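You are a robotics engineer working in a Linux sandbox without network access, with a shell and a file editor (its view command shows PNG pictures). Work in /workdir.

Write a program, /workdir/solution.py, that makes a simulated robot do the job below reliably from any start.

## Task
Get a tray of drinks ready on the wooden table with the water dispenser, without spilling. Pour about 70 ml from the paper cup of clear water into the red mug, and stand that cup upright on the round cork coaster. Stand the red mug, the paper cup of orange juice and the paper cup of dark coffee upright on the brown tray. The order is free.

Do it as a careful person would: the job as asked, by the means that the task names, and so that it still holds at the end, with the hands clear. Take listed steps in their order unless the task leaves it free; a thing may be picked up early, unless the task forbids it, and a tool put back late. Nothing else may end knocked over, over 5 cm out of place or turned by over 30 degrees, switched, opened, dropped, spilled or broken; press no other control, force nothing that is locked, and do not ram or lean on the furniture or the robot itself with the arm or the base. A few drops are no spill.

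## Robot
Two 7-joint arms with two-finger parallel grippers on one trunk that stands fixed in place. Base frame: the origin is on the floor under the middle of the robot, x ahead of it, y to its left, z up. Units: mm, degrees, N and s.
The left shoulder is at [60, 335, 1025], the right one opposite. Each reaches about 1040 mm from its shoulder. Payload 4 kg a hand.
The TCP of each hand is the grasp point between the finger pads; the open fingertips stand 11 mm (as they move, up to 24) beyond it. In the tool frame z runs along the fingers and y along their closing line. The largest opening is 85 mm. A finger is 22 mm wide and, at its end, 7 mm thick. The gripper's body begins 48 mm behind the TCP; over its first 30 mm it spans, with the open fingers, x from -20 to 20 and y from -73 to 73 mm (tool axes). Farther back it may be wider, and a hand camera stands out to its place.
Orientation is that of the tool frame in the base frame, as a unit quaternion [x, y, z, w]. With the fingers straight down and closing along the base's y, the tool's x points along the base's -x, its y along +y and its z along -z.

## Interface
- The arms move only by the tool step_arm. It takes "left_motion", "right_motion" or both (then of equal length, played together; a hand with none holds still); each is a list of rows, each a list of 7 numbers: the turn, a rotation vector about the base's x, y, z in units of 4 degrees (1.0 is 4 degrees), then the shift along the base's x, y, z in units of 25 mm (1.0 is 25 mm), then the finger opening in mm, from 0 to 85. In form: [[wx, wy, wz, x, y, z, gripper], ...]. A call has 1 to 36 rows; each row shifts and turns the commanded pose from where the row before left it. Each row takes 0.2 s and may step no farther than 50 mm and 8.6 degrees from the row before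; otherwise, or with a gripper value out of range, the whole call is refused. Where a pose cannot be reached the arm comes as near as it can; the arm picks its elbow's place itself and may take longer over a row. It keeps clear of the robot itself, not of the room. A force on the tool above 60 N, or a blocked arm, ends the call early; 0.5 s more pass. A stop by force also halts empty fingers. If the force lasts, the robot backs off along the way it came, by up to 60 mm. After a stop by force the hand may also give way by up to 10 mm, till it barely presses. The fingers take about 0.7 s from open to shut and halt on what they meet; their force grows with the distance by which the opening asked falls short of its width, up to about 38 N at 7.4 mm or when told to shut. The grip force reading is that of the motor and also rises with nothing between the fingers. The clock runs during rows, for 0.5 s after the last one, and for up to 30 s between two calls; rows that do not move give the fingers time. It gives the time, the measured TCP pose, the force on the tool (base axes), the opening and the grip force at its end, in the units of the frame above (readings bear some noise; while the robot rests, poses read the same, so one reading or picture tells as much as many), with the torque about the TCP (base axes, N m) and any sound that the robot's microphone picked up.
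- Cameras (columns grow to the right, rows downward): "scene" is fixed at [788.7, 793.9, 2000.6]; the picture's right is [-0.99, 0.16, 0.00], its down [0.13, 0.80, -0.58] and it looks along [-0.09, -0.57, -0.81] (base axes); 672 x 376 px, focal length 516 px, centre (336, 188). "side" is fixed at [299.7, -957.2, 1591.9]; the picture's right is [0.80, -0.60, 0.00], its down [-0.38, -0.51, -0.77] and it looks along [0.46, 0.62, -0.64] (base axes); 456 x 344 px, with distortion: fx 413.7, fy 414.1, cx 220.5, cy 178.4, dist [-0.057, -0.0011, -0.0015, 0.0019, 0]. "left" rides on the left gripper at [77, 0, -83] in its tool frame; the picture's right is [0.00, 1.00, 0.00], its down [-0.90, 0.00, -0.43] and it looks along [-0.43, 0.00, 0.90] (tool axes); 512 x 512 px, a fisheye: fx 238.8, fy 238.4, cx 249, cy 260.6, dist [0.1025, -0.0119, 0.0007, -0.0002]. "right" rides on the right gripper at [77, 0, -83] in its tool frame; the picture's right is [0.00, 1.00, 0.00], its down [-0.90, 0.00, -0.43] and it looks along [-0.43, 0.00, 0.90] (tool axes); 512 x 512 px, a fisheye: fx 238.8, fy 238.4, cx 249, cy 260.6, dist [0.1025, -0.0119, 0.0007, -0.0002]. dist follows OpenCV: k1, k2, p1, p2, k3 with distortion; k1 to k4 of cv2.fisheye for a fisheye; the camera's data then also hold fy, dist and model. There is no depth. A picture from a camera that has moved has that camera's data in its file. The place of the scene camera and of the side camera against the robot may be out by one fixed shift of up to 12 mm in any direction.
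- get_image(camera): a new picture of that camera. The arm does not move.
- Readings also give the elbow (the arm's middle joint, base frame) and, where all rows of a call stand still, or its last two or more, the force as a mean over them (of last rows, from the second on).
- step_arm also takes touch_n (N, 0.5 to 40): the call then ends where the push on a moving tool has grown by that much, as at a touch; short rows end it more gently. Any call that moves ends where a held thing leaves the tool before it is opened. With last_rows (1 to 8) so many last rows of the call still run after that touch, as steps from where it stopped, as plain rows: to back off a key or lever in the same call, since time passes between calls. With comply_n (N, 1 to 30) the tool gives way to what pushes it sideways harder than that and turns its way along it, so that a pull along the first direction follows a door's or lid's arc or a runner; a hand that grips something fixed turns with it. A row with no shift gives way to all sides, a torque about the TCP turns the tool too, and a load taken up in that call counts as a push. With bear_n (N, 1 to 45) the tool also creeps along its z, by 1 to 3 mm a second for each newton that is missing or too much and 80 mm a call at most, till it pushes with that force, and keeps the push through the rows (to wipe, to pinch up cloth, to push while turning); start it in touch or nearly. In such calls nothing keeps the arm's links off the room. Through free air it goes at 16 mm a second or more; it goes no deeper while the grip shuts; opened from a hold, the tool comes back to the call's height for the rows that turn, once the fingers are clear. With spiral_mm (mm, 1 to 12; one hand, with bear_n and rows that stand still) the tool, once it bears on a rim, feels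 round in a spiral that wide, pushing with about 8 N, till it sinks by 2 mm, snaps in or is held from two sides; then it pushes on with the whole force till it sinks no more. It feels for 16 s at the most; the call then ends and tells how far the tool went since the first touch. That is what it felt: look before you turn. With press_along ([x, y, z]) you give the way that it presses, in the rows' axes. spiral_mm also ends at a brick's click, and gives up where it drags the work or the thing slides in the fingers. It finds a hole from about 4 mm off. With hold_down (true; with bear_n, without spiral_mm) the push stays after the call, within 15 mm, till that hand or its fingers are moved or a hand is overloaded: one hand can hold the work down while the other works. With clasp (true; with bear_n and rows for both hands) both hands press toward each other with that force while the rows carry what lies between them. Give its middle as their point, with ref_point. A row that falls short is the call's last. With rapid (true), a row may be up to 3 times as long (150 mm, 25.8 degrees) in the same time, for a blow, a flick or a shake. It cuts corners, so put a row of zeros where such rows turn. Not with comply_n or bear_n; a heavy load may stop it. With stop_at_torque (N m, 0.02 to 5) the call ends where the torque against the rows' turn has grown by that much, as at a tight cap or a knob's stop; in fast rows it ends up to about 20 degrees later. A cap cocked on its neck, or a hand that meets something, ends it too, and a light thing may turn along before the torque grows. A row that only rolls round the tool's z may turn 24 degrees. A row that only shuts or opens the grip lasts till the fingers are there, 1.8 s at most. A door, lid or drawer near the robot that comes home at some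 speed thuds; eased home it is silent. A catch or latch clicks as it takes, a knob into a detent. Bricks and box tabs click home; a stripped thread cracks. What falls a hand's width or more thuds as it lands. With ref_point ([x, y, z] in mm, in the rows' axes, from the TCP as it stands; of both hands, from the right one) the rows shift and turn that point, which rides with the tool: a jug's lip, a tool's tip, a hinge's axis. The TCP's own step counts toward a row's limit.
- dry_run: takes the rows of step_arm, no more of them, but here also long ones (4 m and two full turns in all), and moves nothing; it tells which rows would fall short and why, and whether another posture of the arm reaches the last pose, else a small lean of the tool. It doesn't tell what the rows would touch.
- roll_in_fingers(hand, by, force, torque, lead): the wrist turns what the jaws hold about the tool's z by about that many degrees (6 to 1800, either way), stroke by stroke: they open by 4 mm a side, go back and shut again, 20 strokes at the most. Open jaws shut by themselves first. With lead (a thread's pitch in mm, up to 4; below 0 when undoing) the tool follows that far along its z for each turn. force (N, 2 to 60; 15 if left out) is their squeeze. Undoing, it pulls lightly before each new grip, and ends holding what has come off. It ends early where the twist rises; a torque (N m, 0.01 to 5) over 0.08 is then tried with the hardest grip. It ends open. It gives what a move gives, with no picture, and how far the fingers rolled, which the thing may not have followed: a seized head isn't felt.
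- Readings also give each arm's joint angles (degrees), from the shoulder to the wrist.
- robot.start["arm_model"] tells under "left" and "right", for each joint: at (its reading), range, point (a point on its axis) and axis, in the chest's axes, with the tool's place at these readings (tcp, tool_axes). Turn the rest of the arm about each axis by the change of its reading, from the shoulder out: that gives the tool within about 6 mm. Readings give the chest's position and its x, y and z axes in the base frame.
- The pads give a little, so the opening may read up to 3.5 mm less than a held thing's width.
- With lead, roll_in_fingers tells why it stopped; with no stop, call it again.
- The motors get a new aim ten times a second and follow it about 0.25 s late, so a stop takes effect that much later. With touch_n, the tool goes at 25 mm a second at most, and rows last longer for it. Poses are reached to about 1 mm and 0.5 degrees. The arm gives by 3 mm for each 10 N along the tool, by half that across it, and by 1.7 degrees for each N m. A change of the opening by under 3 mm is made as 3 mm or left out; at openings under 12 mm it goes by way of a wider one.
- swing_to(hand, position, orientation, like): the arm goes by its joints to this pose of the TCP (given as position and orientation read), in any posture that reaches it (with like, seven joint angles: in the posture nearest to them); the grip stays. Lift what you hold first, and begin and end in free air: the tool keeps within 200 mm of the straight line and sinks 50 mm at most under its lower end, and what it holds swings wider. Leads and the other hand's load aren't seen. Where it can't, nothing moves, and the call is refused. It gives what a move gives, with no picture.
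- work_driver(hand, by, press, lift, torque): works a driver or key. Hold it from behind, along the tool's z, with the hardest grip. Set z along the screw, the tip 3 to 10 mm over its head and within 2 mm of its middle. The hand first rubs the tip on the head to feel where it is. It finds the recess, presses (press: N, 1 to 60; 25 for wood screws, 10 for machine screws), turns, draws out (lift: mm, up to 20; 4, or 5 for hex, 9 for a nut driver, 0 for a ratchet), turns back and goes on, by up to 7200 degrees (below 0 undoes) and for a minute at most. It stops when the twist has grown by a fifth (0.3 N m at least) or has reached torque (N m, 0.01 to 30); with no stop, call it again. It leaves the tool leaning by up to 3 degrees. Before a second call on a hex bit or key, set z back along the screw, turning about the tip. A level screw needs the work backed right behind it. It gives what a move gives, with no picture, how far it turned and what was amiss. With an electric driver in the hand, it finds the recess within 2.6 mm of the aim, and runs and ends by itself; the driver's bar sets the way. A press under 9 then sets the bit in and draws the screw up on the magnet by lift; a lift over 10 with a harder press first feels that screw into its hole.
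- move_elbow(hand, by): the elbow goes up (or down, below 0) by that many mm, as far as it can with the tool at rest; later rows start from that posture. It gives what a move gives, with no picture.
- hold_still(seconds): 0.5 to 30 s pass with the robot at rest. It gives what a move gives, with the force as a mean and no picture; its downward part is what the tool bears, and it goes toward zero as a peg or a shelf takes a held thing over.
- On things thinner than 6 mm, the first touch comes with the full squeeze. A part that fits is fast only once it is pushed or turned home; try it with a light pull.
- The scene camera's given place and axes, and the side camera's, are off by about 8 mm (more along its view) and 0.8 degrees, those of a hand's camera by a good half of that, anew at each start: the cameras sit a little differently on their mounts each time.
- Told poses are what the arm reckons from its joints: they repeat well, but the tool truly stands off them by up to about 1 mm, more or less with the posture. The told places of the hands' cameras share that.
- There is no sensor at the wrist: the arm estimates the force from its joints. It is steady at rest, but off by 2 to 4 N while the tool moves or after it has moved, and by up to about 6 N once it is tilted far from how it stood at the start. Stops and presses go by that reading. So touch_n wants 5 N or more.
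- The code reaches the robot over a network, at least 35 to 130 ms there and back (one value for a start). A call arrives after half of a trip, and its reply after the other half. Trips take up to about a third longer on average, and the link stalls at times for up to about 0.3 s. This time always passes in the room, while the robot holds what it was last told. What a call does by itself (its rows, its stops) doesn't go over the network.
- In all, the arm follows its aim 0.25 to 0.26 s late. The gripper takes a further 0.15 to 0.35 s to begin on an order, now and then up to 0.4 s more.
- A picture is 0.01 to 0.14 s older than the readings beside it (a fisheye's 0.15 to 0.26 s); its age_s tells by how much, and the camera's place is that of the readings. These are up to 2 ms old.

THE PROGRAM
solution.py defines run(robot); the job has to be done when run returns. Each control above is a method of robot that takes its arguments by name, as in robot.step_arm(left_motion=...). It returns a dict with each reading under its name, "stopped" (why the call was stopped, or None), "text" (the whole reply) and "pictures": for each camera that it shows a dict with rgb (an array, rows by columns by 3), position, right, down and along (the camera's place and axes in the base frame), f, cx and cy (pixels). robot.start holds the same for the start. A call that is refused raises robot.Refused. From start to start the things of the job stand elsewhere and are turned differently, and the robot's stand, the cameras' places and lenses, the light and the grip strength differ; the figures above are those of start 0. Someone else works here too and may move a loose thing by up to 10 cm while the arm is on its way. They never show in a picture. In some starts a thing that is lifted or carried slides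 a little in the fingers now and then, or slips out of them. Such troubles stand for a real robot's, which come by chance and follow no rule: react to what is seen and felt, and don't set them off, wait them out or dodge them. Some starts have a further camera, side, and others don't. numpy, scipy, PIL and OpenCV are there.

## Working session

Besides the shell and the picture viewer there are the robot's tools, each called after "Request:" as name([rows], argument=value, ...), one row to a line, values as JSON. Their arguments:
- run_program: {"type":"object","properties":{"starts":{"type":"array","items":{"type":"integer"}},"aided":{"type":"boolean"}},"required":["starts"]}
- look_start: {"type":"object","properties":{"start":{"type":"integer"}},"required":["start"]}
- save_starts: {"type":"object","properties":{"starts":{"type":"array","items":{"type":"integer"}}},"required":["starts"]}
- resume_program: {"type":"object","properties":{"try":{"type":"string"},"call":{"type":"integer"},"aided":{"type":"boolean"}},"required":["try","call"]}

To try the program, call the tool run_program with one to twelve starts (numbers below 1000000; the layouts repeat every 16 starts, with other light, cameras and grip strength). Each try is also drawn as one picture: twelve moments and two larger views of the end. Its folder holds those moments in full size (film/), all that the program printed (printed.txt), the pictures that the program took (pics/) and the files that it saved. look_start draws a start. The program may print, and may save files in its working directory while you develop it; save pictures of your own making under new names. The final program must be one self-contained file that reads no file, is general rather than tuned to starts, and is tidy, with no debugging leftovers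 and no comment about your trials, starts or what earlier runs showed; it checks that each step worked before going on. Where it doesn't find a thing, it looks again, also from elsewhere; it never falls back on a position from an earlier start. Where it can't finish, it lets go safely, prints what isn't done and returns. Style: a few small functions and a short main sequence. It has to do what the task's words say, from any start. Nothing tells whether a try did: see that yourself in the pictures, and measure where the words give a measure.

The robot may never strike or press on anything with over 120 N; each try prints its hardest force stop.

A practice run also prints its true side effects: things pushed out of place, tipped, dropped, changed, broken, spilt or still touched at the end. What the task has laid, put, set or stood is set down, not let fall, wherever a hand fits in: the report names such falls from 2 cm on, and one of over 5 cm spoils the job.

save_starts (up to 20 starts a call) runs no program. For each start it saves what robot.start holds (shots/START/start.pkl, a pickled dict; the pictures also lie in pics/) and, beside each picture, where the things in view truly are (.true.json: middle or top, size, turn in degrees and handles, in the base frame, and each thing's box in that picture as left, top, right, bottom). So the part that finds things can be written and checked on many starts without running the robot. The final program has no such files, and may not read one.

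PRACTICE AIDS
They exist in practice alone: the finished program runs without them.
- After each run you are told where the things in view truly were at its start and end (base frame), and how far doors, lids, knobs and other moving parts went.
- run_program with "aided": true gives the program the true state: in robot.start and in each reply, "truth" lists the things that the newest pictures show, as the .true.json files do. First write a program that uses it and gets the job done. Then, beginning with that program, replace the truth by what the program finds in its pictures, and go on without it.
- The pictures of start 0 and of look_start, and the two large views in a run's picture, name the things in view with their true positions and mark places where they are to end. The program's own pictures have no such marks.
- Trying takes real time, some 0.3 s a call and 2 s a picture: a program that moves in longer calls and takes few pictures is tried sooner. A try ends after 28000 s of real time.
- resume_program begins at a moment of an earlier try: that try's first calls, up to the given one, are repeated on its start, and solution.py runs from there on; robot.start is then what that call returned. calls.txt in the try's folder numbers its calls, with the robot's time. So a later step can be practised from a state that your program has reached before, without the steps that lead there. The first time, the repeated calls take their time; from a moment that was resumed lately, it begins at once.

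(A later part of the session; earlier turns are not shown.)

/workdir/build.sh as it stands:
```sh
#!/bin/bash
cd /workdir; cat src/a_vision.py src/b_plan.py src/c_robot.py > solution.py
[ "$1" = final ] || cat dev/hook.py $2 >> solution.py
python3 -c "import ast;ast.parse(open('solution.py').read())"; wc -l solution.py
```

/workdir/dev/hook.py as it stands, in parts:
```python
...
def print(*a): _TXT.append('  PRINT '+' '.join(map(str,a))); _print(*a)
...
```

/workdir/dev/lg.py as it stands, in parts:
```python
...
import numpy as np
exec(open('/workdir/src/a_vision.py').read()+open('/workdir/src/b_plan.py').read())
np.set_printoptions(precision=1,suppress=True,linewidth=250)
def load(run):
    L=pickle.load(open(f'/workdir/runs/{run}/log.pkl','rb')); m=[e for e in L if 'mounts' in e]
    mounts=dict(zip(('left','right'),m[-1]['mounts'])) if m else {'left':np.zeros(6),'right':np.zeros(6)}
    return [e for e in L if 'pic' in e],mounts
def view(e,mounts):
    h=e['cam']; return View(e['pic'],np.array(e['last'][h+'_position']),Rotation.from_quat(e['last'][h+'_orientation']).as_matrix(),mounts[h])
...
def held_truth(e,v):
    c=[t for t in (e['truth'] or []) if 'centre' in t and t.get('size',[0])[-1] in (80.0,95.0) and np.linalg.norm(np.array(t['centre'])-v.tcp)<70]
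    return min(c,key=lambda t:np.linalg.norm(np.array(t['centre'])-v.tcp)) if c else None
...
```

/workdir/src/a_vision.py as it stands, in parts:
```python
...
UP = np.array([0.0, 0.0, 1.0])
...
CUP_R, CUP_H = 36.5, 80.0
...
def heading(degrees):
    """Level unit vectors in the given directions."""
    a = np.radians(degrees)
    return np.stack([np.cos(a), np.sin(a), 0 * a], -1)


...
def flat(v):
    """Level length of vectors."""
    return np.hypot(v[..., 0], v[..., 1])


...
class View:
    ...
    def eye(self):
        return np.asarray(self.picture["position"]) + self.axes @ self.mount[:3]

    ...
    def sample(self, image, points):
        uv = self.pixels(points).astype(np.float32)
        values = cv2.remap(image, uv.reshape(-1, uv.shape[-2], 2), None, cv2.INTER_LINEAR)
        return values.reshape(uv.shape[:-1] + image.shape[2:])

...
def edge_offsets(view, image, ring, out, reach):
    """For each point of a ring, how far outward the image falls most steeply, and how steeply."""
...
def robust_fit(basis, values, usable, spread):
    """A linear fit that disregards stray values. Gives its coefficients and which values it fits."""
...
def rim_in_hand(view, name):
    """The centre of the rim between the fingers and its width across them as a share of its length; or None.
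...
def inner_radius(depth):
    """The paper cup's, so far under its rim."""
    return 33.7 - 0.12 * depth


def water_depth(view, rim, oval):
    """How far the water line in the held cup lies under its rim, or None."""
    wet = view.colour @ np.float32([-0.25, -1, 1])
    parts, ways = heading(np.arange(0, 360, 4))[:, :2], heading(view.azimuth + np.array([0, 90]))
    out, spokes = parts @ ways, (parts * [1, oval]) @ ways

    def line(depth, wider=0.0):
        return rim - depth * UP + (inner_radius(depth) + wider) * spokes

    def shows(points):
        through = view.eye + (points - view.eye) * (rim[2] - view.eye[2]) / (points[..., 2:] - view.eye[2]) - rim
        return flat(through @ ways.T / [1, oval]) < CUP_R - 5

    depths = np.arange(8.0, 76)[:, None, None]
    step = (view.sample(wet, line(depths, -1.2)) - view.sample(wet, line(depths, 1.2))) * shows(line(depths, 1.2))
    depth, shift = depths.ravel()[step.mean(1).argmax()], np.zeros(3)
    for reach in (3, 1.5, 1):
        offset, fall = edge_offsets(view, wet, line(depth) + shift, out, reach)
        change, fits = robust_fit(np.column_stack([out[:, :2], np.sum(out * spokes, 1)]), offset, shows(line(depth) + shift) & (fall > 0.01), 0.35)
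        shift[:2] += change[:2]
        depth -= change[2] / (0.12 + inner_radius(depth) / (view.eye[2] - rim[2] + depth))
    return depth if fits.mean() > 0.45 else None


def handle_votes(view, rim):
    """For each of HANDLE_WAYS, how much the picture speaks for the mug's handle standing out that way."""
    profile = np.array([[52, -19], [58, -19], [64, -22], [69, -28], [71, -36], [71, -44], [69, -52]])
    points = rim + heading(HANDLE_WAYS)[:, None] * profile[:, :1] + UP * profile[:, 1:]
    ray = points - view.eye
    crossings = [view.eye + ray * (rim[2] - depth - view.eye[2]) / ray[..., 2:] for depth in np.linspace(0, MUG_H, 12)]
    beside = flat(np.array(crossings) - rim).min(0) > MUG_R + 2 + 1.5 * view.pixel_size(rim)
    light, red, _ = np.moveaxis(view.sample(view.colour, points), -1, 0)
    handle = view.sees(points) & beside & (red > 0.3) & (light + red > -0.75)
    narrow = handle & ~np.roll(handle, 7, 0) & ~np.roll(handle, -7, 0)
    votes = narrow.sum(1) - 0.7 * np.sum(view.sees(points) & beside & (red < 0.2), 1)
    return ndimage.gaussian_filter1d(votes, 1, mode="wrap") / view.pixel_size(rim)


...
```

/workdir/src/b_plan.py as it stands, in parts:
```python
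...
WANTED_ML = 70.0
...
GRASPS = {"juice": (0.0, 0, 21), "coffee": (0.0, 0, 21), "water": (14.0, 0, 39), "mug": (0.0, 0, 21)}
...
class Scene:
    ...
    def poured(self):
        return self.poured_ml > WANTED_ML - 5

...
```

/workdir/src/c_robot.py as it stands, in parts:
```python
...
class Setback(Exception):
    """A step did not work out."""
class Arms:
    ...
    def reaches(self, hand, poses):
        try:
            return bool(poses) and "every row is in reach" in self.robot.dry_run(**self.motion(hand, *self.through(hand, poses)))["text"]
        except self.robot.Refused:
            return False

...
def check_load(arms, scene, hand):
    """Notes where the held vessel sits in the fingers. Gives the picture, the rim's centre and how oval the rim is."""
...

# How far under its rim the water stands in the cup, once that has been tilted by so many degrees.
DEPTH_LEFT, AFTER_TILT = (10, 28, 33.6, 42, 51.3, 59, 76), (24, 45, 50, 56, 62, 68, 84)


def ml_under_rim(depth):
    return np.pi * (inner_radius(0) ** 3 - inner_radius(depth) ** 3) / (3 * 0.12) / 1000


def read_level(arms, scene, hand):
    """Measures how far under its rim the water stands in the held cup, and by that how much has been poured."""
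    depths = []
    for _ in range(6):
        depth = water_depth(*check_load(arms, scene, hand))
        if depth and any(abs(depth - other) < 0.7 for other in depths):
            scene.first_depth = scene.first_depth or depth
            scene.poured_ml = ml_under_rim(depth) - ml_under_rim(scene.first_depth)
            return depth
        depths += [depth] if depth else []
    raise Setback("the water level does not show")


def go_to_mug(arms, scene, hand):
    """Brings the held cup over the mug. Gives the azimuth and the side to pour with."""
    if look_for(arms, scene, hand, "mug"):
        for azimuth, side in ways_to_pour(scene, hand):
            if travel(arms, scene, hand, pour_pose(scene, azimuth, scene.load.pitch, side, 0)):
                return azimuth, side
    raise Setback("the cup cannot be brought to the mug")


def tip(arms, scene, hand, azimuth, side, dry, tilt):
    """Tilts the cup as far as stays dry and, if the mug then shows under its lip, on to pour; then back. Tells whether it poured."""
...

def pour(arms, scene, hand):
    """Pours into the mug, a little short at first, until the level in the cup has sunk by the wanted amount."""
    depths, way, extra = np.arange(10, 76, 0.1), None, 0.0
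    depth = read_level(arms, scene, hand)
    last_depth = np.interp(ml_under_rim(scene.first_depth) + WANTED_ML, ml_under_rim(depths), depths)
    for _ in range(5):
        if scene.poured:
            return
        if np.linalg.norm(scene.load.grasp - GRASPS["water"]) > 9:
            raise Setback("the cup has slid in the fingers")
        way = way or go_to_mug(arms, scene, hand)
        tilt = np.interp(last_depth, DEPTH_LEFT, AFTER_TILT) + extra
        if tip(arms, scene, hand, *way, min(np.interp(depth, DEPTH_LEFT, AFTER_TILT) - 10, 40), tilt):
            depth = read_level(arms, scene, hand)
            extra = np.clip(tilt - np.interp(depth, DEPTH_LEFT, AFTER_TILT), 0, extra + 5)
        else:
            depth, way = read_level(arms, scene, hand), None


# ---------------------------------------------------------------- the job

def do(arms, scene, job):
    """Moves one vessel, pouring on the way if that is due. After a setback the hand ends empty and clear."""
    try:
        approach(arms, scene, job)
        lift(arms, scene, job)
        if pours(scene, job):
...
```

```bash
cd /workdir && python3 - <<'E'
p='src/a_vision.py'; s=open(p).read()
a=s.index('def water_depth'); b=s.index('def handle_votes')
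s=s[:a]+'''def water_line(view, rim, oval):
    """How far the water in the held cup stands under its rim and by how many degrees the cup leans ahead; or None."""
    blue = cv2.GaussianBlur(view.colour[..., 2] - view.colour[..., 1], (0, 0), 0.7)
    parts, ways = heading(np.arange(0, 360, 5))[:, :2], heading(view.azimuth + np.array([0, 90]))
    out, spokes = parts @ ways, (parts * [1, oval]) @ ways

    def line(shape, wider=0.0):
        depth, shift = shape[..., None, 2:], shape[..., None, :2] @ ways
        return rim - depth * UP + shift + inner_radius(depth) * spokes + wider * out

    def shows(points):
        through = view.eye + (points - view.eye) * (rim[2] - view.eye[2]) / (points[..., 2:] - view.eye[2]) - rim
        return flat(through @ ways.T / [1, oval]) < CUP_R - 5

    tries = np.mgrid[-18:10, -3:4, 12:74:1.5].reshape(3, -1).T
    step = np.clip(view.sample(blue, line(tries, -1.2)) - view.sample(blue, line(tries, 1.2)), -0.03, 0.1)
    score = np.mean(step * shows(line(tries)), 1)
    shape = tries[score.argmax()]
    for reach in (2.5, 2, 2):
        offset, fall = edge_offsets(view, blue, line(shape), out, reach)
        change, fits = robust_fit(np.column_stack([parts, np.sum(out * spokes, 1)]), offset, shows(line(shape)) & (fall > 0.01), 0.4)
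        sink = -change[2] / (0.12 + inner_radius(shape[2]) / (view.eye[2] - rim[2] + shape[2]))
        ray = line(shape).mean(0) - view.eye
        shape = shape + [*(change[:2] + sink * ways @ ray / -ray[2]), sink]
    if score.max() > 0.02 and fits.mean() > 0.4:
        return shape[2], np.degrees(np.arctan2(-shape[0], shape[2])), score.max(), fits.mean()


'''+s[b:]
open(p,'w').write(s)
E
cat > dev/wd2.py <<'E'
import sys,time; sys.path[:0]=['dev']
from lg import *
for run in sys.argv[1:]:
    E,m=load(run); print('\n'+run,end=': ')
    for e in E:
        v=view(e,m)
        if not 50<e['last'][e['cam']+'_finger_gap']<57 or abs(v.axes[2,1])>0.05: continue
        r=rim_in_hand(v,'water'); t=held_truth(e,v)
        w=r and water_line(v,*r)
        print(e['n'],w and '%.1f %.1f(%s) s%.0f f%.1f'%(w[0],w[1],t and t['tilt'],w[2]*1000,w[3]),end=' | ')
E
time python3 dev/wd2.py 017_start1 017_start0 017_start3 017_start4 013_start3 013_start4
```

```text
017_start1: 187 33.3 -0.2(0) s99 f1.0 | 190 33.3 -0.3(0) s99 f1.0 | 193 33.3 -0.4(0) s99 f1.0 | 195 33.3 -0.3(0) s100 f1.0 | 197 33.4 -0.3(0) s99 f1.0 | 205 33.3 1.0(4) s92 f1.0 | 209 33.3 1.2(4) s92 f1.0 | 220 65.8 2.8(5) s87 f0.9 | 222 65.7 2.8(5) s87 f1.0 | 224 65.3 2.8(5) s84 f0.9 | 233 76.0 1.7(4) s33 f0.7 | 235 74.8 1.8(4) s30 f0.6 | 245 None | 247 None | 249 None | 259 None | 261 None | 263 None | 265 None | 275 None | 277 None | 279 None | 281 None | 283 None | 287 None | 291 None | 294 None | 297 None | 325 None | 328 None | 331 None | 333 None | 335 None | 337 None | 341 65.9 1.5(0) s22 f0.4 | 345 None | 348 None | 351 None | 
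017_start0: 91 33.0 1.1(0) s64 f0.6 | 94 33.0 1.0(0) s65 f0.7 | 97 32.8 1.3(0) s64 f0.7 | 99 32.8 1.4(0) s63 f0.7 | 101 32.7 1.7(0) s62 f0.6 | 105 33.1 1.1(1) s63 f0.6 | 116 62.6 -0.8(1) s54 f0.6 | 118 62.3 -0.4(1) s55 f0.6 | 122 62.5 -0.5(0) s55 f0.6 | 126 62.2 -0.3(0) s58 f0.6 | 129 60.4 1.1(1) s55 f0.6 | 132 61.2 0.4(0) s56 f0.6 | 
017_start3: 42 27.6 0.1(0) s99 f1.0 | 45 27.6 -0.1(0) s100 f1.0 | 48 27.7 0.1(0) s100 f1.0 | 50 27.7 0.1(0) s100 f1.0 | 52 27.7 0.1(0) s100 f1.0 | 56 28.0 -0.3(0) s96 f1.0 | 67 53.6 -0.3(0) s94 f1.0 | 69 53.4 -0.2(0) s94 f1.0 | 73 54.6 -1.1(0) s88 f0.9 | 77 53.5 -0.2(0) s94 f1.0 | 80 53.2 -0.1(0) s96 f1.0 | 83 53.5 -0.6(0) s89 f1.0 | 
017_start4: 100 33.5 -0.2(0) s91 f0.9 | 103 33.5 -0.2(0) s90 f1.0 | 106 33.6 0.3(0) s87 f0.9 | 108 33.5 0.2(0) s88 f0.9 | 110 33.6 0.2(0) s89 f0.9 | 114 33.7 -0.7(1) s80 f1.0 | 125 63.3 -0.5(1) s74 f0.8 | 127 62.6 -0.2(1) s80 f1.0 | 131 62.1 -0.2(1) s75 f1.0 | 135 62.5 0.2(1) s76 f0.9 | 138 61.9 -0.0(0) s83 f0.9 | 141 61.7 -0.2(0) s83 f1.0 | 
013_start3: 38 27.7 0.1(0) s100 f1.0 | 41 27.7 0.1(0) s100 f1.0 | 45 27.9 -0.3(0) s94 f0.9 | 48 28.5 -1.2(0) s94 f1.0 | 59 29.2 -1.2(0) s94 f1.0 | 70 34.3 -0.6(0) s95 f0.9 | 81 43.1 -0.8(1) s85 f0.9 | 92 51.6 0.0(1) s92 f0.9 | 103 58.7 0.2(0) s87 f0.9 | 107 59.6 -0.6(1) s81 f0.9 | 110 59.1 0.1(1) s86 f1.0 | 113 58.8 -0.2(0) s93 f1.0 | 
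013_start4: 37 33.3 -0.2(0) s99 f1.0 | 40 33.1 0.5(0) s97 f1.0 | 44 34.0 -0.2(0) s88 f0.9 | 47 33.8 -0.6(0) s92 f1.0 | 58 33.7 -0.6(0) s94 f1.0 | 69 34.4 -0.6(0) s96 f1.0 | 80 43.3 -0.3(0) s87 f0.9 | 91 51.1 -0.3(0) s92 f1.0 | 102 59.6 -0.3(0) s91 f1.0 | 106 59.9 -0.8(0) s84 f0.9 | 109 59.8 -0.3(0) s83 f0.9 | 112 59.3 -0.3(0) s85 f1.0 | 
real	0m35.655s
user	0m32.214s
sys	0m3.772s
```

```bash
cd /workdir && python3 - <<'E'
p='src/a_vision.py'; s=open(p).read()
s=s.replace('''def water_line(view, rim, oval):
    """How far the water in the held cup stands under its rim and by how many degrees the cup leans ahead; or None."""''','''def water_depth(view, rim, oval):
    """How far the water in the held cup stands under its rim, or None. The cup may lean a little."""''')
s=s.replace('''(fall > 0.01), 0.4)
        sink''','''(fall > 0.01), 0.55)
        sink''')
s=s.replace('''    if score.max() > 0.02 and fits.mean() > 0.4:
        return shape[2], np.degrees(np.arctan2(-shape[0], shape[2])), score.max(), fits.mean()
''','''    return shape[2] if score.max() > 0.024 and fits.mean() > 0.4 else None
''')
s=s.replace("np.mgrid[-18:10, -3:4, 12:74:1.5]","np.mgrid[-15:10, -3:4, 12:74:1.5]")
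open(p,'w').write(s)
p='src/c_robot.py'; s=open(p).read()
a=s.index('def read_level'); b=s.index('def go_to_mug')
s=s[:a]+'''def read_level(arms, scene, hand):
    """Measures how far under its rim the water stands in the held cup, and by that how much has been poured."""
    depths = []
    for _ in range(6):
        depths += filter(None, [water_depth(*check_load(arms, scene, hand))])
        if len(depths) > 1 and np.ptp(depths[-2:]) < 0.7:
            break
    if not depths:
        raise Setback("the water level does not show")
    depth = np.median(depths[-3:])
    scene.first_depth = scene.first_depth or depth
    scene.poured_ml = ml_under_rim(depth) - ml_under_rim(scene.first_depth)
    return depth


'''+s[b:]
a=s.index('def pour(arms'); b=s.index('# ---------------------------------------------------------------- the job')
s=s[:a]+'''def pour(arms, scene, hand):
    """Pours into the mug until the level in the cup has sunk by the wanted amount.

    The cup may lean in the fingers, so it is first tilted too little; what it then keeps tells the right tilt.
    """
    depths, way, extra = np.arange(10, 76, 0.1), None, -7.0
    depth = read_level(arms, scene, hand)
    last_tilt = tilt_to_leave(np.interp(ml_under_rim(scene.first_depth) + WANTED_ML, ml_under_rim(depths), depths))
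    for _ in range(7):
        if scene.poured:
            return
        if np.linalg.norm(scene.load.grasp - GRASPS["water"]) > 9:
            raise Setback("the cup has slid in the fingers")
        way, grasp = way or go_to_mug(arms, scene, hand), scene.load.grasp
        tipped = tip(arms, scene, hand, *way, min(tilt_to_leave(depth) - 13, 38), last_tilt + extra)
        depth = read_level(arms, scene, hand)
        if tipped:
            extra += min(last_tilt - tilt_to_leave(depth), 10)
        else:
            way = None
        extra -= 5 * (np.linalg.norm(scene.load.grasp - grasp) > 1.7)
    if not scene.poured:
        raise Setback("the water does not run out")


'''+s[b:]
s=s.replace('''# How far under its rim the water stands in the cup, once that has been tilted by so many degrees.
DEPTH_LEFT, AFTER_TILT = (10, 28, 33.6, 42, 51.3, 59, 76), (24, 45, 50, 56, 62, 68, 84)

''','''def tilt_to_leave(depth):
    """The tilt after which the water stands so far under the cup's rim."""
    return np.interp(depth, (10, 28, 33.6, 42, 51.3, 59, 76), (24, 45, 50, 56, 62, 68, 84))

''')
open(p,'w').write(s)
E
./build.sh dev
```

```text
1245 solution.py
```

Request:
run_program(starts=[1,2,5,6,7,8], aided=true)

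```text
start 1: the program ran to its end; ended at 491 s after 342 calls; force stops 0; side effects: none; picture: runs/018_start1/film.png
truly, at the start (base frame, mm): paper cup middle [757.0, 93.0, 790.0], turned -167.0 degrees; mug middle [602.0, 2.0, 797.0], turned -24.0 degrees; coaster top [594.0, 133.0, 756.0], turned 7.0 degrees; tray top [670.0, -320.0, 754.0], turned -90.0 degrees; paper cup middle [713.0, 276.0, 790.0], turned -5.0 degrees; paper cup middle [908.0, 175.0, 790.0], turned 52.0 degrees; coaster middle [594.0, 133.0, 753.0], turned 7.0 degrees
truly, at the end (base frame, mm): paper cup middle [589.0, 138.0, 796.0], turned -172.0 degrees; mug middle [652.0, -320.0, 801.0], turned 0.0 degrees; coaster top [595.0, 133.0, 756.0], turned 7.0 degrees; tray top [670.0, -320.0, 754.0], turned -90.0 degrees; paper cup middle [702.0, -401.0, 794.0], turned -52.0 degrees; paper cup middle [701.0, -234.0, 794.0], turned 20.0 degrees
truly, parts that move: hot tap lever turns from 0 (shut) to 13 (open) degrees: -0 at the start, -0 to -0 on the way, -0 at the end; cold tap lever turns from 0 (shut) to 13 (open) degrees: -0 at the start, -0 to -0 on the way, -0 at the end; dispenser power switch turns from -12 (shut) to 12 (open) degrees: -12 at the start, -12 to -12 on the way, -12 at the end; dispenser heat switch turns from -12 (shut) to 12 (open) degrees: -12 at the start, -12 to -12 on the way, -12 at the end
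Trying again: the water does not stay in the fingers
Poured 66 ml of 70 ml.

start 2: the program ran to its end; ended at 613 s after 404 calls; force stops 0; side effects: none; picture: runs/018_start2/film.png
truly, at the start (base frame, mm): paper cup middle [443.0, -398.0, 790.0], turned 45.0 degrees; mug middle [430.0, -581.0, 797.0], turned 156.0 degrees; coaster top [402.0, -258.0, 756.0], turned 155.0 degrees; tray top [299.0, -930.0, 754.0], turned -50.0 degrees; paper cup middle [655.0, -144.0, 790.0], turned 178.0 degrees; paper cup middle [559.0, -274.0, 790.0], turned 119.0 degrees; hot tap lever middle [543.0, -585.0, 913.0], turned to -0.0 degrees (shut 0.0, open 13.0); cold tap lever middle [543.0, -679.0, 913.0], turned to -0.0 degrees (shut 0.0, open 13.0); coaster middle [402.0, -258.0, 753.0], turned 155.0 degrees
truly, at the end (base frame, mm): paper cup middle [396.0, -271.0, 796.0], turned 125.0 degrees; mug middle [217.0, -872.0, 801.0], turned 96.0 degrees; coaster top [402.0, -258.0, 756.0], turned 155.0 degrees; tray top [299.0, -930.0, 754.0], turned -50.0 degrees; paper cup middle [327.0, -905.0, 794.0], turned 99.0 degrees; paper cup middle [322.0, -1012.0, 794.0], turned 10.0 degrees; serving tray middle [299.0, -930.0, 761.0], turned -50.0 degrees; cold tap lever middle [543.0, -679.0, 913.0], turned to -0.0 degrees (shut 0.0, open 13.0); dispenser power switch middle [627.0, -775.0, 990.0], turned to -12.0 degrees (shut -12.0, open 12.0); dispenser heat switch middle [669.0, -775.0, 990.0], turned to -12.0 degrees (shut -12.0, open 12.0); hot tap lever middle [543.0, -585.0, 913.0], turned to -0.0 degrees (shut 0.0, open 13.0)
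truly, parts that move: hot tap lever turns from 0 (shut) to 13 (open) degrees: -0 at the start, -0 to -0 on the way, -0 at the end; cold tap lever turns from 0 (shut) to 13 (open) degrees: -0 at the start, -0 to -0 on the way, -0 at the end; dispenser power switch turns from -12 (shut) to 12 (open) degrees: -12 at the start, -12 to -12 on the way, -12 at the end; dispenser heat switch turns from -12 (shut) to 12 (open) degrees: -12 at the start, -12 to -12 on the way, -12 at the end; upper desk drawer slides from 0 (shut) to 270 (open) mm: 0 at the start, 0 to 0 on the way, 0 at the end
Poured 77 ml of 70 ml.

start 5: the program ran to its end; ended at 509 s after 341 calls; force stops 0; side effects: none; picture: runs/018_start5/film.png
truly, at the start (base frame, mm): paper cup middle [865.0, 33.0, 790.0], turned 14.0 degrees; mug middle [705.0, -113.0, 797.0], turned 175.0 degrees; coaster top [692.0, 21.0, 756.0], turned -41.0 degrees; tray top [720.0, -370.0, 754.0], turned -90.0 degrees; paper cup middle [789.0, 231.0, 790.0], turned -149.0 degrees; paper cup middle [938.0, 194.0, 790.0], turned -123.0 degrees
truly, at the end (base frame, mm): paper cup middle [692.0, 21.0, 796.0], turned 0.0 degrees; mug middle [668.0, -362.0, 801.0], turned 154.0 degrees; coaster top [692.0, 21.0, 756.0], turned -41.0 degrees; tray top [720.0, -370.0, 754.0], turned -90.0 degrees; paper cup middle [746.0, -452.0, 794.0], turned 161.0 degrees; paper cup middle [755.0, -290.0, 794.0], turned -148.0 degrees
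truly, parts that move: cold tap lever turns from 0 (shut) to 13 (open) degrees: -0 at the start, -0 to -0 on the way, -0 at the end; dispenser power switch turns from -12 (shut) to 12 (open) degrees: -12 at the start, -12 to -12 on the way, -12 at the end; dispenser heat switch turns from -12 (shut) to 12 (open) degrees: -12 at the start, -12 to -12 on the way, -12 at the end; hot tap lever turns from 0 (shut) to 13 (open) degrees: -0 at the start, -0 to -0 on the way, -0 at the end
Poured 79 ml of 70 ml.

start 6: the program ran to its end; ended at 1359 s after 946 calls; force stops 0; side effects: none; picture: runs/018_start6/film.png
truly, at the start (base frame, mm): paper cup middle [779.0, 168.0, 790.0], turned -13.0 degrees; mug middle [973.0, 45.0, 797.0], turned 75.0 degrees; coaster top [660.0, -25.0, 756.0], turned 90.0 degrees; tray top [669.0, -496.0, 754.0], turned 61.0 degrees; paper cup middle [733.0, 287.0, 790.0], turned 98.0 degrees; paper cup middle [964.0, 238.0, 790.0], turned -149.0 degrees
truly, at the end (base frame, mm): paper cup middle [656.0, -23.0, 796.0], turned -37.0 degrees; mug middle [652.0, -491.0, 801.0], turned -37.0 degrees; coaster top [660.0, -25.0, 756.0], turned 90.0 degrees; tray top [669.0, -496.0, 754.0], turned 61.0 degrees; paper cup middle [730.0, -441.0, 794.0], turned 70.0 degrees; paper cup middle [659.0, -586.0, 794.0], turned 133.0 degrees
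truly, parts that move: dispenser power switch turns from -12 (shut) to 12 (open) degrees: -12 at the start, -12 to -12 on the way, -12 at the end; cold tap lever turns from 0 (shut) to 13 (open) degrees: -0 at the start, -0 to -0 on the way, -0 at the end; dispenser heat switch turns from -12 (shut) to 12 (open) degrees: -12 at the start, -12 to -12 on the way, -12 at the end; hot tap lever turns from 0 (shut) to 13 (open) degrees: -0 at the start, -0 to -0 on the way, -0 at the end
Trying again: the mug is not between the fingers
Trying again: the mug could not be lifted
Trying again: the mug could not be lifted
Trying again: the mug could not be lifted
Trying again: the mug could not be lifted
Trying again: the mug does not stay in the fingers
Poured 74 ml of 70 ml.

start 7: the program ran to its end; ended at 1088 s after 750 calls; force stops 0; side effects: cup broken; picture: runs/018_start7/film.png
truly, at the start (base frame, mm): paper cup middle [801.0, 165.0, 790.0], turned -91.0 degrees; mug middle [708.0, -35.0, 797.0], turned -79.0 degrees; coaster top [685.0, 205.0, 756.0], turned -100.0 degrees; tray top [844.0, -504.0, 754.0], turned 0.0 degrees; paper cup middle [681.0, 321.0, 790.0], turned 82.0 degrees; paper cup middle [969.0, 185.0, 790.0], turned 27.0 degrees
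truly, at the end (base frame, mm): paper cup middle [795.0, 165.0, 790.0], turned -92.0 degrees; mug middle [708.0, -35.0, 797.0], turned -79.0 degrees; coaster top [685.0, 205.0, 756.0], turned -100.0 degrees; tray top [844.0, -504.0, 754.0], turned 0.0 degrees; paper cup middle [925.0, -541.0, 794.0], turned 22.0 degrees; paper cup middle [841.0, -469.0, 794.0], turned 8.0 degrees
truly, parts that move: dispenser power switch turns from -12 (shut) to 12 (open) degrees: -12 at the start, -12 to -12 on the way, -12 at the end; cold tap lever turns from 0 (shut) to 13 (open) degrees: -0 at the start, -0 to -0 on the way, -0 at the end; dispenser heat switch turns from -12 (shut) to 12 (open) degrees: -12 at the start, -12 to -12 on the way, -12 at the end; hot tap lever turns from 0 (shut) to 13 (open) degrees: -0 at the start, -0 to -0 on the way, -0 at the end
Trying again: the cup has slid in the fingers
Trying again: the water is not where it was
Trying again: the water is not where it was
Trying again: the water is not where it was
Trying again: the water is not where it was
Trying again: the water is not where it was
Trying again: the water is not where it was
Trying again: the water is not where it was
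Trying again: the water is not where it was
Trying again: the water is not where it was
Trying again: the water is not where it was
Trying again: the water is not where it was
Trying again: the water is not where it was
Trying again: the water is not where it was
Trying again: the water is not where it was
Trying again: the water is not where it was
Trying again: the water is not where it was
Trying again: the water is not where it was
Trying again: the water is not where it was
Trying again: the water is not where it was
Trying again: the water is not where it was
Poured 0 ml of 70 ml.
Not done: the water does not stand ready on the coaster.
Not done: the mug does not stand ready on the tray.

start 8: the program ran to its end; ended at 423 s after 275 calls; force stops 0; side effects: none; picture: runs/018_start8/film.png
truly, at the start (base frame, mm): paper cup middle [795.0, 82.0, 790.0], turned 153.0 degrees; mug middle [661.0, -110.0, 797.0], turned 173.0 degrees; coaster top [596.0, 15.0, 756.0], turned -88.0 degrees; tray top [611.0, -493.0, 754.0], turned 46.0 degrees; paper cup middle [649.0, 294.0, 790.0], turned 20.0 degrees; paper cup middle [907.0, 143.0, 790.0], turned 49.0 degrees
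truly, at the end (base frame, mm): paper cup middle [594.0, 16.0, 796.0], turned 143.0 degrees; mug middle [562.0, -578.0, 801.0], turned -157.0 degrees; coaster top [596.0, 15.0, 756.0], turned -88.0 degrees; tray top [611.0, -493.0, 754.0], turned 46.0 degrees; paper cup middle [689.0, -455.0, 794.0], turned -39.0 degrees; paper cup middle [584.0, -469.0, 794.0], turned 9.0 degrees
truly, parts that move: dispenser power switch turns from -12 (shut) to 12 (open) degrees: -12 at the start, -12 to -12 on the way, -12 at the end; cold tap lever turns from 0 (shut) to 13 (open) degrees: -0 at the start, -0 to -0 on the way, -0 at the end; dispenser heat switch turns from -12 (shut) to 12 (open) degrees: -12 at the start, -12 to -12 on the way, -12 at the end; hot tap lever turns from 0 (shut) to 13 (open) degrees: -0 at the start, -0 to -0 on the way, -0 at the end
Poured 72 ml of 70 ml.
```

```bash
cd /workdir && cat > dev/cl.py <<'E'
"""compact log: cl.py RUN a b [q]  |  cl.py RUN (summary)"""
import sys,re
L=open('/workdir/runs/%s/log.txt'%sys.argv[1]).read().split('\n')
n=0; out=[]; hold=[]
if len(sys.argv)<3:
    for l in L:
        m=re.match(r'(\d+) ',l); n=int(m[1]) if m else n
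        if re.search(r'JOB|TIP|LEVEL|PRINT|REFUSED|Error| ! ',l):
            t=l.strip(' >!').replace('stopped in row','stop').replace(': the held thing left the tool; the commanded pose is now the measured one',' LEFT').replace(' hand)',')').replace('PRINT Trying again: ','AGAIN ')
            out.append(('\n' if 'JOB' in l else '')+'%d %s'%(n,re.sub(r' +',' ',t)[:110]))
    print(' | '.join(out)); sys.exit()
a,b=int(sys.argv[2]),int(sys.argv[3]); Q=len(sys.argv)>4
for l in L:
    m=re.match(r'(\d+) ',l); n=int(m[1]) if m else n
    if not a<=n<=b or ' pic ' in l or 'every row' in l: continue
    if ' hold' in l[:16]: hold.append(l.split('hold')[1].strip()); continue
    if any(hold): out.append('h '+','.join(hold))
    hold=[]
    m=re.match(r'(\d+) ([\d.]+) (\w+) (\w+) (\[.*?\]) F(\[.*?\]) gap (\S+) q(\[.*?\]) e(\d+) (.*?) (\[.*)',l)
    if m:
        p=[round(x) for x in eval(m[5])]; fn=re.findall(r"'(\w+):",m[11]); F=eval(m[6])
        out.append('%s t%s %s%s%s g%s%s%s'%(m[1],m[2],fn[0] if fn else '',str(p).replace(' ',''),' F%s'%str([round(x) for x in F]).replace(' ','') if max(map(abs,F))>6 else '',m[7],' q'+m[8].replace(' ','') if Q else '',''))
    else: out.append(re.sub(r' +',' ',l.strip(' >!').replace('stopped in row','STOP').replace(': the held thing left the tool; the commanded pose is now the measured one',' LEFT'))[:150])
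print(' | '.join(out))
E
for k in 1 2 5 6 8; do echo == $k; python3 dev/cl.py 018_start$k; done; python3 dev/cl.py 018_start7 | head -6
```

```text
== 1

24 JOB left coffee p40 az-10 [ 707. -236.4 754. ] c0 | 
73 JOB right juice p40 az40 [ 706.3 -401.7 754. ] c0 | 
122 JOB left water p50 az-20 [593.5 133.6 756. ] c15 | 166 stop 4 (left) LEFT | 193 stop 4 (left) LEFT | 197 AGAIN the water does not stay in the fingers | 
207 JOB left water p50 az-20 [594.2 132.7 756. ] c15 | 234 LEVEL 33.2 poured 0.0 | 246 stop 16 (left) LEFT | 248 TIP True [20. 45. 36.6 63.3] | 252 LEVEL 59.6 poured 65.9 | 
277 JOB right mug p50 az10 [ 634.8 -320.5 754. ] c6 | 342 PRINT Poured 66 ml of 70 ml.
== 2

24 JOB right coffee p50 az40 [ 326.9 -1016.7 754. ] c8 | 35 stop 1 (right) LEFT | 59 stop 18 (right) LEFT | 
90 JOB right juice p60 az20 [ 326.7 -909. 754. ] c10 | 
152 JOB left water p40 az-60 [ 600. -150. 750.] c333 | 
198 JOB right water p50 az10 [ 401.3 -256.7 756. ] c32 | 225 LEVEL 24.9 poured 0.0 | 238 TIP True [30. 45. 28.4 54.9] | 246 LEVEL 54.1 poured 77.2 | 
271 JOB right mug p50 az0 [ 220.4 -890.7 754. ] c18 | 404 PRINT Poured 77 ml of 70 ml.
== 5

24 JOB right juice p30 az40 [ 757.7 -451.5 754. ] c1 | 
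73 JOB left coffee p30 az-10 [ 756.2 -289.4 754. ] c1 | 84 stop 1 (left) LEFT | 
136 JOB left water p40 az-20 [692.4 20.5 756. ] c11 | 164 LEVEL 27.9 poured 0.0 | 177 TIP True [10. 45. 31.9 57.8] | 181 LEVEL 50.9 poured 60.6 | 188 TIP True [10. 45. 38. 60.8] | 192 LEVEL 52.0 poured 63.4 | 199 TIP True [10. 45. 38. 58.] | 203 LEVEL 58.9 poured 79.1 | 
228 JOB left water p40 az-30 [691.4 19.9 756. ] c0 | 
276 JOB right mug p50 az20 [ 684.8 -371.9 754. ] c9 | 341 PRINT Poured 79 ml of 70 ml.
== 6

24 JOB right juice p30 az20 [ 742.3 -442.7 754. ] c6 | 
73 JOB left coffee p30 az-10 [ 700. -150. 750.] c35 | 
128 JOB right coffee p40 az20 [ 662.2 -585.2 754. ] c0 | 
176 JOB left mug p30 az-20 [ 700. -150. 750.] c325 | 187 AGAIN the mug is not between the fingers | 
198 JOB left water p40 az-10 [700. 100. 750.] c333 | 
252 JOB left mug p30 az-30 [ 700. -150. 750.] c399 | 274 stops so far: 1 / stop 8 (left): the arm was blocked; the commanded pose is now the measured one | 281 left hand out of reach, approached as far as the arm can: row 7 (row 7: joint 4 at its end (1 is at the should | 288 left hand out of reach, approached as far as the arm can: row 2 (row 2: joint 4 at its end (1 is at the should | 294 AGAIN the mug could not be lifted | 296 stops so far: 3 | 299 stops so far: 3 | 302 stops so far: 3 | 305 stops so far: 3 | 306 stops so far: 3 | 309 stops so far: 3 | 312 stops so far: 3 | 314 stops so far: 3 | 318 stops so far: 3 | 319 stops so far: 3 | 320 stops so far: 3 | 
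321 JOB left mug p20 az-20 [ 700. -150. 750.] c309 | 322 stops so far: 3 | 323 stops so far: 3 | 326 stops so far: 3 | 329 stops so far: 3 | 332 stops so far: 3 | 339 stops so far: 3 | 340 stops so far: 3 | 345 stops so far: 3 | 352 stops so far: 3 | 355 stops so far: 4 / stop 8 (left): the arm was blocked; the commanded pose is now the measured one | 362 stops so far: 5 / stop 8 (left): the arm was blocked; the commanded pose is now the measured one | 369 stops so far: 6 / stop 7 (left): the arm was blocked; the commanded pose is now the measured one | 375 AGAIN the mug could not be lifted | 377 stops so far: 6 | 380 stops so far: 6 | 383 stops so far: 6 | 386 stops so far: 6 | 387 stops so far: 6 | 390 stops so far: 6 | 393 stops so far: 6 | 395 stops so far: 6 | 399 stops so far: 6 | 400 stops so far: 6 | 401 stops so far: 6 | 
402 JOB left mug p30 az-30 [ 700. -150. 750.] c385 | 403 stops so far: 6 | 404 stops so far: 6 | 407 stops so far: 6 | 410 stops so far: 6 | 413 stops so far: 6 | 420 stops so far: 6 | 423 stops so far: 7 / stop 8 (left): the arm was blocked; the commanded pose is now the measured one | 430 left hand out of reach, approached as far as the arm can: row 6 (row 6: joint 4 at its end (1 is at the should | 437 left hand out of reach, approached as far as the arm can: row 2 (row 2: joint 4 at its end (1 is at the should | 443 AGAIN the mug could not be lifted | 445 stops so far: 9 | 448 stops so far: 9 | 451 stops so far: 9 | 452 stops so far: 9 | 455 stops so far: 9 | 458 stops so far: 9 | 460 stops so far: 9 | 464 stops so far: 9 | 465 stops so far: 9 | 466 stops so far: 9 | 
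467 JOB left water p40 az-20 [ 700. -150. 750.] c433 | 468 stops so far: 9 | 471 stops so far: 9 | 474 stops so far: 9 | 477 stops so far: 9 | 478 stops so far: 9 | 485 stops so far: 9 | 488 stops so far: 9 | 492 stops so far: 9 | 495 stops so far: 9 | 498 stops so far: 9 | 501 stops so far: 9 | 502 stops so far: 9 | 505 stops so far: 9 | 509 stops so far: 9 | 510 stops so far: 9 | 511 stops so far: 9 | 
512 JOB left mug p30 az-30 [700. 100. 750.] c488 | 513 stops so far: 9 | 514 stops so far: 9 | 517 stops so far: 9 | 520 stops so far: 9 | 523 stops so far: 9 | 530 stops so far: 9 | 531 stops so far: 9 | 536 stops so far: 9 | 543 stops so far: 9 | 546 stops so far: 10 / stop 8 (left): the arm was blocked; the commanded pose is now the measured one | 553 left hand out of reach, approached as far as the arm can: row 7 (row 7: joint 4 at its end (1 is at the should | 560 left hand out of reach, approached as far as the arm can: row 2 (row 2: joint 4 at its end (1 is at the should | 566 AGAIN the mug could not be lifted | 568 stops so far: 12 | 571 stops so far: 12 | 574 stops so far: 12 | 577 stops so far: 12 | 578 stops so far: 12 | 581 stops so far: 12 | 584 stops so far: 12 | 586 stops so far: 12 | 590 stops so far: 12 | 591 stops so far: 12 | 592 stops so far: 12 | 
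593 JOB left water p40 az-40 [700. 100. 750.] c533 | 594 stops so far: 12 | 595 stops so far: 12 | 598 stops so far: 12 | 601 stops so far: 12 | 604 stops so far: 12 | 605 stops so far: 12 | 612 stops so far: 12 | 615 stops so far: 12 | 619 stops so far: 12 | 622 stops so far: 12 | 625 stops so far: 12 | 628 stops so far: 12 | 629 stops so far: 12 | 632 stops so far: 12 | 636 stops so far: 12 | 637 stops so far: 12 | 
638 JOB left mug p30 az-30 [ 700. -150. 750.] c597 | 639 stops so far: 12 | 640 stops so far: 12 | 643 stops so far: 12 | 646 stops so far: 12 | 649 stops so far: 12 | 656 stops so far: 12 | 657 stops so far: 12 | 662 stops so far: 12 | 669 stops so far: 12 | 670 stops so far: 12 | 675 stops so far: 12 | 682 stops so far: 13 / stop 3 (left): the arm was blocked; the commanded pose is now the measured one | 683 stops so far: 13 | 687 AGAIN the mug does not stay in the fingers | 688 stops so far: 13 | 689 stops so far: 13 | 691 stops so far: 13 | 695 stops so far: 13 | 696 stops so far: 13 | 697 stops so far: 13 | 
698 JOB left water p40 az-20 [750. 100. 750.] c633 | 699 stops so far: 13 | 702 stops so far: 13 | 705 stops so far: 13 | 708 stops so far: 13 | 709 stops so far: 13 | 716 stops so far: 13 | 719 stops so far: 13 | 723 stops so far: 13 | 726 stops so far: 13 | 729 stops so far: 13 | 732 stops so far: 13 | 733 stops so far: 13 | 736 stops so far: 13 | 740 stops so far: 13 | 741 stops so far: 13 | 
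742 JOB left mug p20 az-40 [ 700. -150. 750.] c694 | 743 stops so far: 13 | 744 stops so far: 13 | 747 stops so far: 13 | 750 stops so far: 13 | 753 stops so far: 13 | 760 stops so far: 13 | 763 stops so far: 13 | 766 stops so far: 13 | 770 stops so far: 13 | 773 stops so far: 13 | 776 stops so far: 13 | 779 stops so far: 13 | 780 stops so far: 13 | 783 stops so far: 13 | 787 stops so far: 13 | 788 stops so far: 13 | 789 stops so far: 13 | 
790 JOB left water p40 az-20 [660.8 -25.8 756. ] c11 | 791 stops so far: 13 | 794 stops so far: 13 | 797 stops so far: 13 | 800 stops so far: 13 | 801 stops so far: 13 | 808 stops so far: 13 | 811 stops so far: 13 | 817 LEVEL 31.7 poured 0.0 | 819 stops so far: 13 | 823 stops so far: 13 | 824 stops so far: 13 | 827 stops so far: 13 | 829 stops so far: 13 | 830 TIP True [-70. -45. 35.3 61.7] | 834 LEVEL 51.7 poured 51.8 | 835 stops so far: 13 | 838 stops so far: 13 | 840 stops so far: 13 | 841 TIP True [-70. -45. 38. 68.] | 845 LEVEL 57.5 poured 65.0 | 846 stops so far: 13 | 849 stops so far: 13 | 851 stops so far: 13 | 852 TIP True [-70. -45. 38. 69.8] | 856 LEVEL 61.3 poured 73.5 | 858 stops so far: 13 | 862 stops so far: 13 | 865 stops so far: 13 | 868 stops so far: 13 | 871 stops so far: 13 | 872 stops so far: 13 | 875 stops so far: 13 | 879 stops so far: 13 | 880 stops so far: 13 | 
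881 JOB right mug p40 az20 [ 638.1 -479.1 754. ] c1 | 882 stops so far: 13 | 885 stops so far: 13 | 888 stops so far: 13 | 891 stops so far: 13 | 898 stops so far: 13 | 901 stops so far: 13 | 905 stops so far: 13 | 909 stops so far: 13 | 912 stops so far: 13 | 915 stops so far: 13 | 918 stops so far: 13 | 919 stops so far: 13 | 922 stops so far: 13 | 926 stops so far: 13 | 927 stops so far: 13 | 928 stops so far: 13 | 931 stops so far: 13 | 934 stops so far: 13 | 935 stops so far: 13 | 936 stops so far: 13 | 939 stops so far: 13 | 942 stops so far: 13 | 945 stops so far: 13 | 946 stops so far: 13 | 946 PRINT Poured 74 ml of 70 ml.
== 8

24 JOB right juice p40 az50 [ 695.1 -456.6 754. ] c0 | 
73 JOB left water p40 az-20 [674.3 320.6 756. ] c11 | 100 LEVEL 32.1 poured 0.0 | 113 TIP True [-70. -45. 35.6 62.1] | 117 LEVEL 51.4 poured 50.0 | 124 TIP True [-70. -45. 38. 69.1] | 128 LEVEL 60.9 poured 71.8 | 
161 JOB left coffee p30 az-10 [ 584.3 -466.7 754. ] c23 | 
210 JOB right mug p60 az10 [ 580.6 -577.7 754. ] c14 | 275 PRINT Poured 72 ml of 70 ml.

24 JOB right juice p40 az50 [ 926.8 -540.1 754. ] c1 | 
73 JOB left water p40 az-10 [685.5 205. 756. ] c11 | 91 stop 1 (left) LEFT | 98 stop 1 (left) LEFT | 118 stop 1 (left) LEFT | 124 heard: crack / stop 1 (left) LEFT | 150 LEVEL 22.6 poured 0.0 | 150 AGAIN the cup has slid in the fingers | 
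180 JOB left water p40 az-10 [686.3 204.8 756. ] c11 | 183 AGAIN the water is not where it was | 
196 JOB left water p40 az-10 [686. 204.6 756. ] c11 | 199 AGAIN the water is not where it was | 
216 JOB left water p40 az-10 [685.9 204.9 756. ] c11 | 219 AGAIN the water is not where it was | 
```

```bash
cd /workdir && sed -i "s/^n=0; out/L=[re.sub(r'stops so far: \\\\d+( \\/ )?','',l) for l in L]; L=[l for l in L if l.strip()!='!']\nn=0; out/" dev/cl.py && python3 dev/cl.py 018_start7 74 150; echo; cat > dev/inh.py <<'E'
import sys; sys.path[:0]=['dev']
from lg import *
run,a,b=sys.argv[1],int(sys.argv[2]),int(sys.argv[3])
E,m=load(run)
for e in E:
    if not a<=e['n']<=b: continue
    v=view(e,m); c=held_truth(e,v); h=e['cam']
    if c: print(e['n'],((np.array(c['centre'])-v.tcp)@v.axes).round().astype(int),'t%d'%c['tilt'],'y%d'%np.degrees(np.arcsin(abs(v.axes[2,1]))),end=' | ')
print()
E
python3 dev/inh.py 018_start7 74 183
```

```text
74 t139.6 approach[733,176,915] g85.3/0.1 | note coaster[685.9 204.6 756. ] coffee[970.1 184.4 750. ] mug[704.3 -19.2 750. ] water[801.9 164.5 750. ] handle 284 | 77 t142.7 approach[733,176,865] g85.3/0.0 | note coffee[970.4 184.4 750. ] water[802.1 164.5 750. ] handle 284 | 80 t147.0 approach[789,167,791] g85.3/0.2 | inhand water [13.6 -0.4 38.5] 1.00 | 83 t149.9 grip[789,167,792] g64.4/0.1 | 84 t151.2 grip[789,167,792] g54.7/2.5 | h 54.7/2.5,54.7/2.1,54.7/2.4,54.7/2.6,54.7/2.2 | inhand water [13.8 -0.3 39.3] 0.90 | 91 t157.8 shift_to[788,167,791] g54.7/2.4 | STOP 1 (left hand) LEFT | 92 t158.9 shift_to[788,167,791] g54.7/1.8 | h 54.7/2.2,54.7/1.8,54.7/1.7,54.7/1.9 | 97 t164.6 grip[788,167,791] g64.8/0.1 | 98 t166.5 grip[788,167,791] g55.6/0.9 | STOP 1 (left hand) LEFT | h 55.2/0.7,55.2/0.1,55.2/1.1,55.2/1.0,55.2/0.7,55.2/1.3,55.2/0.7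,55.2/0.3 | 107 t176.7 grip[788,167,791] g64.4/0.0 | 108 t178.0 grip[788,167,791] g54.7/0.3 | h 54.7/1.5,54.5/1.2,54.5/0.7,54.5/0.7,54.5/0.4 | inhand water [15.4 -0.5 39.2] 0.90 | 115 t185.5 shift_to[789,167,801] g54.7/0.9 | h 54.5/0.8 | inhand water [20.6 -0.4 28.1] 0.96 | 118 t187.7 shift_to[789,167,801] g54.5/0.8 | STOP 1 (left hand) LEFT | h 54.5/1.2,54.5/1.0,54.5/1.0,54.5/0.8 | 123 t193.6 grip[789,167,801] g64.4/0.0 | 124 t195.7 grip[789,168,800] g55.2/1.0 | heard: crack / STOP 1 (left hand) LEFT | h 54.7/0.6,54.7/0.6,54.7/0.5,54.7/1.0,54.7/0.8,54.7/1.1,54.7/1.2,54.7/1.1 | 133 t206.0 grip[789,168,800] g64.8/0.0 | 134 t207.0 grip[789,168,801] g53.6/1.6 | h 53.6/1.9,53.6/1.3,53.6/1.6,53.6/1.6,53.6/1.5 | inhand water [ 8.1 -0.7 28.6] 0.85 | 141 t214.2 shift_to[789,168,801] g53.6/1.2 | h 53.6/1.3 | inhand water [ 7.9 -0.7 28.8] 0.84 | 144 t218.1 shift_to[788,166,917] g53.6/1.1 | h 53.6/1.1 | inhand water [ 8.6 -0.6 26.1] 0.86 | h 53.6/1.2 | inhand water [ 8.4 -0.5 26.1] 0.86 | depth 22.55 | h 53.6/1.1 | inhand water [ 8.4 -0.6 26.2] 0.85 | depth 22.56 | LEVEL 22.6 poured 0.0 | PRINT Trying again: the cup has slid in the fingers

82 [ 7  0 11] t0 y0 | 90 [ 7  0 10] t0 y0 | 114 [ 8  0 12] t0 y0 | 117 [ 5  0 13] t9 y0 | 140 [-4  0 13] t0 y0 | 143 [-4  0 13] t0 y0 | 146 [-5  1 12] t4 y0 | 148 [-5  1 12] t4 y0 | 150 [-5  1 12] t4 y0 | 154 [-6  1 12] t4 y0 | 157 [-7  1 12] t4 y0 | 160 [-6  0 12] t4 y0 | 
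```

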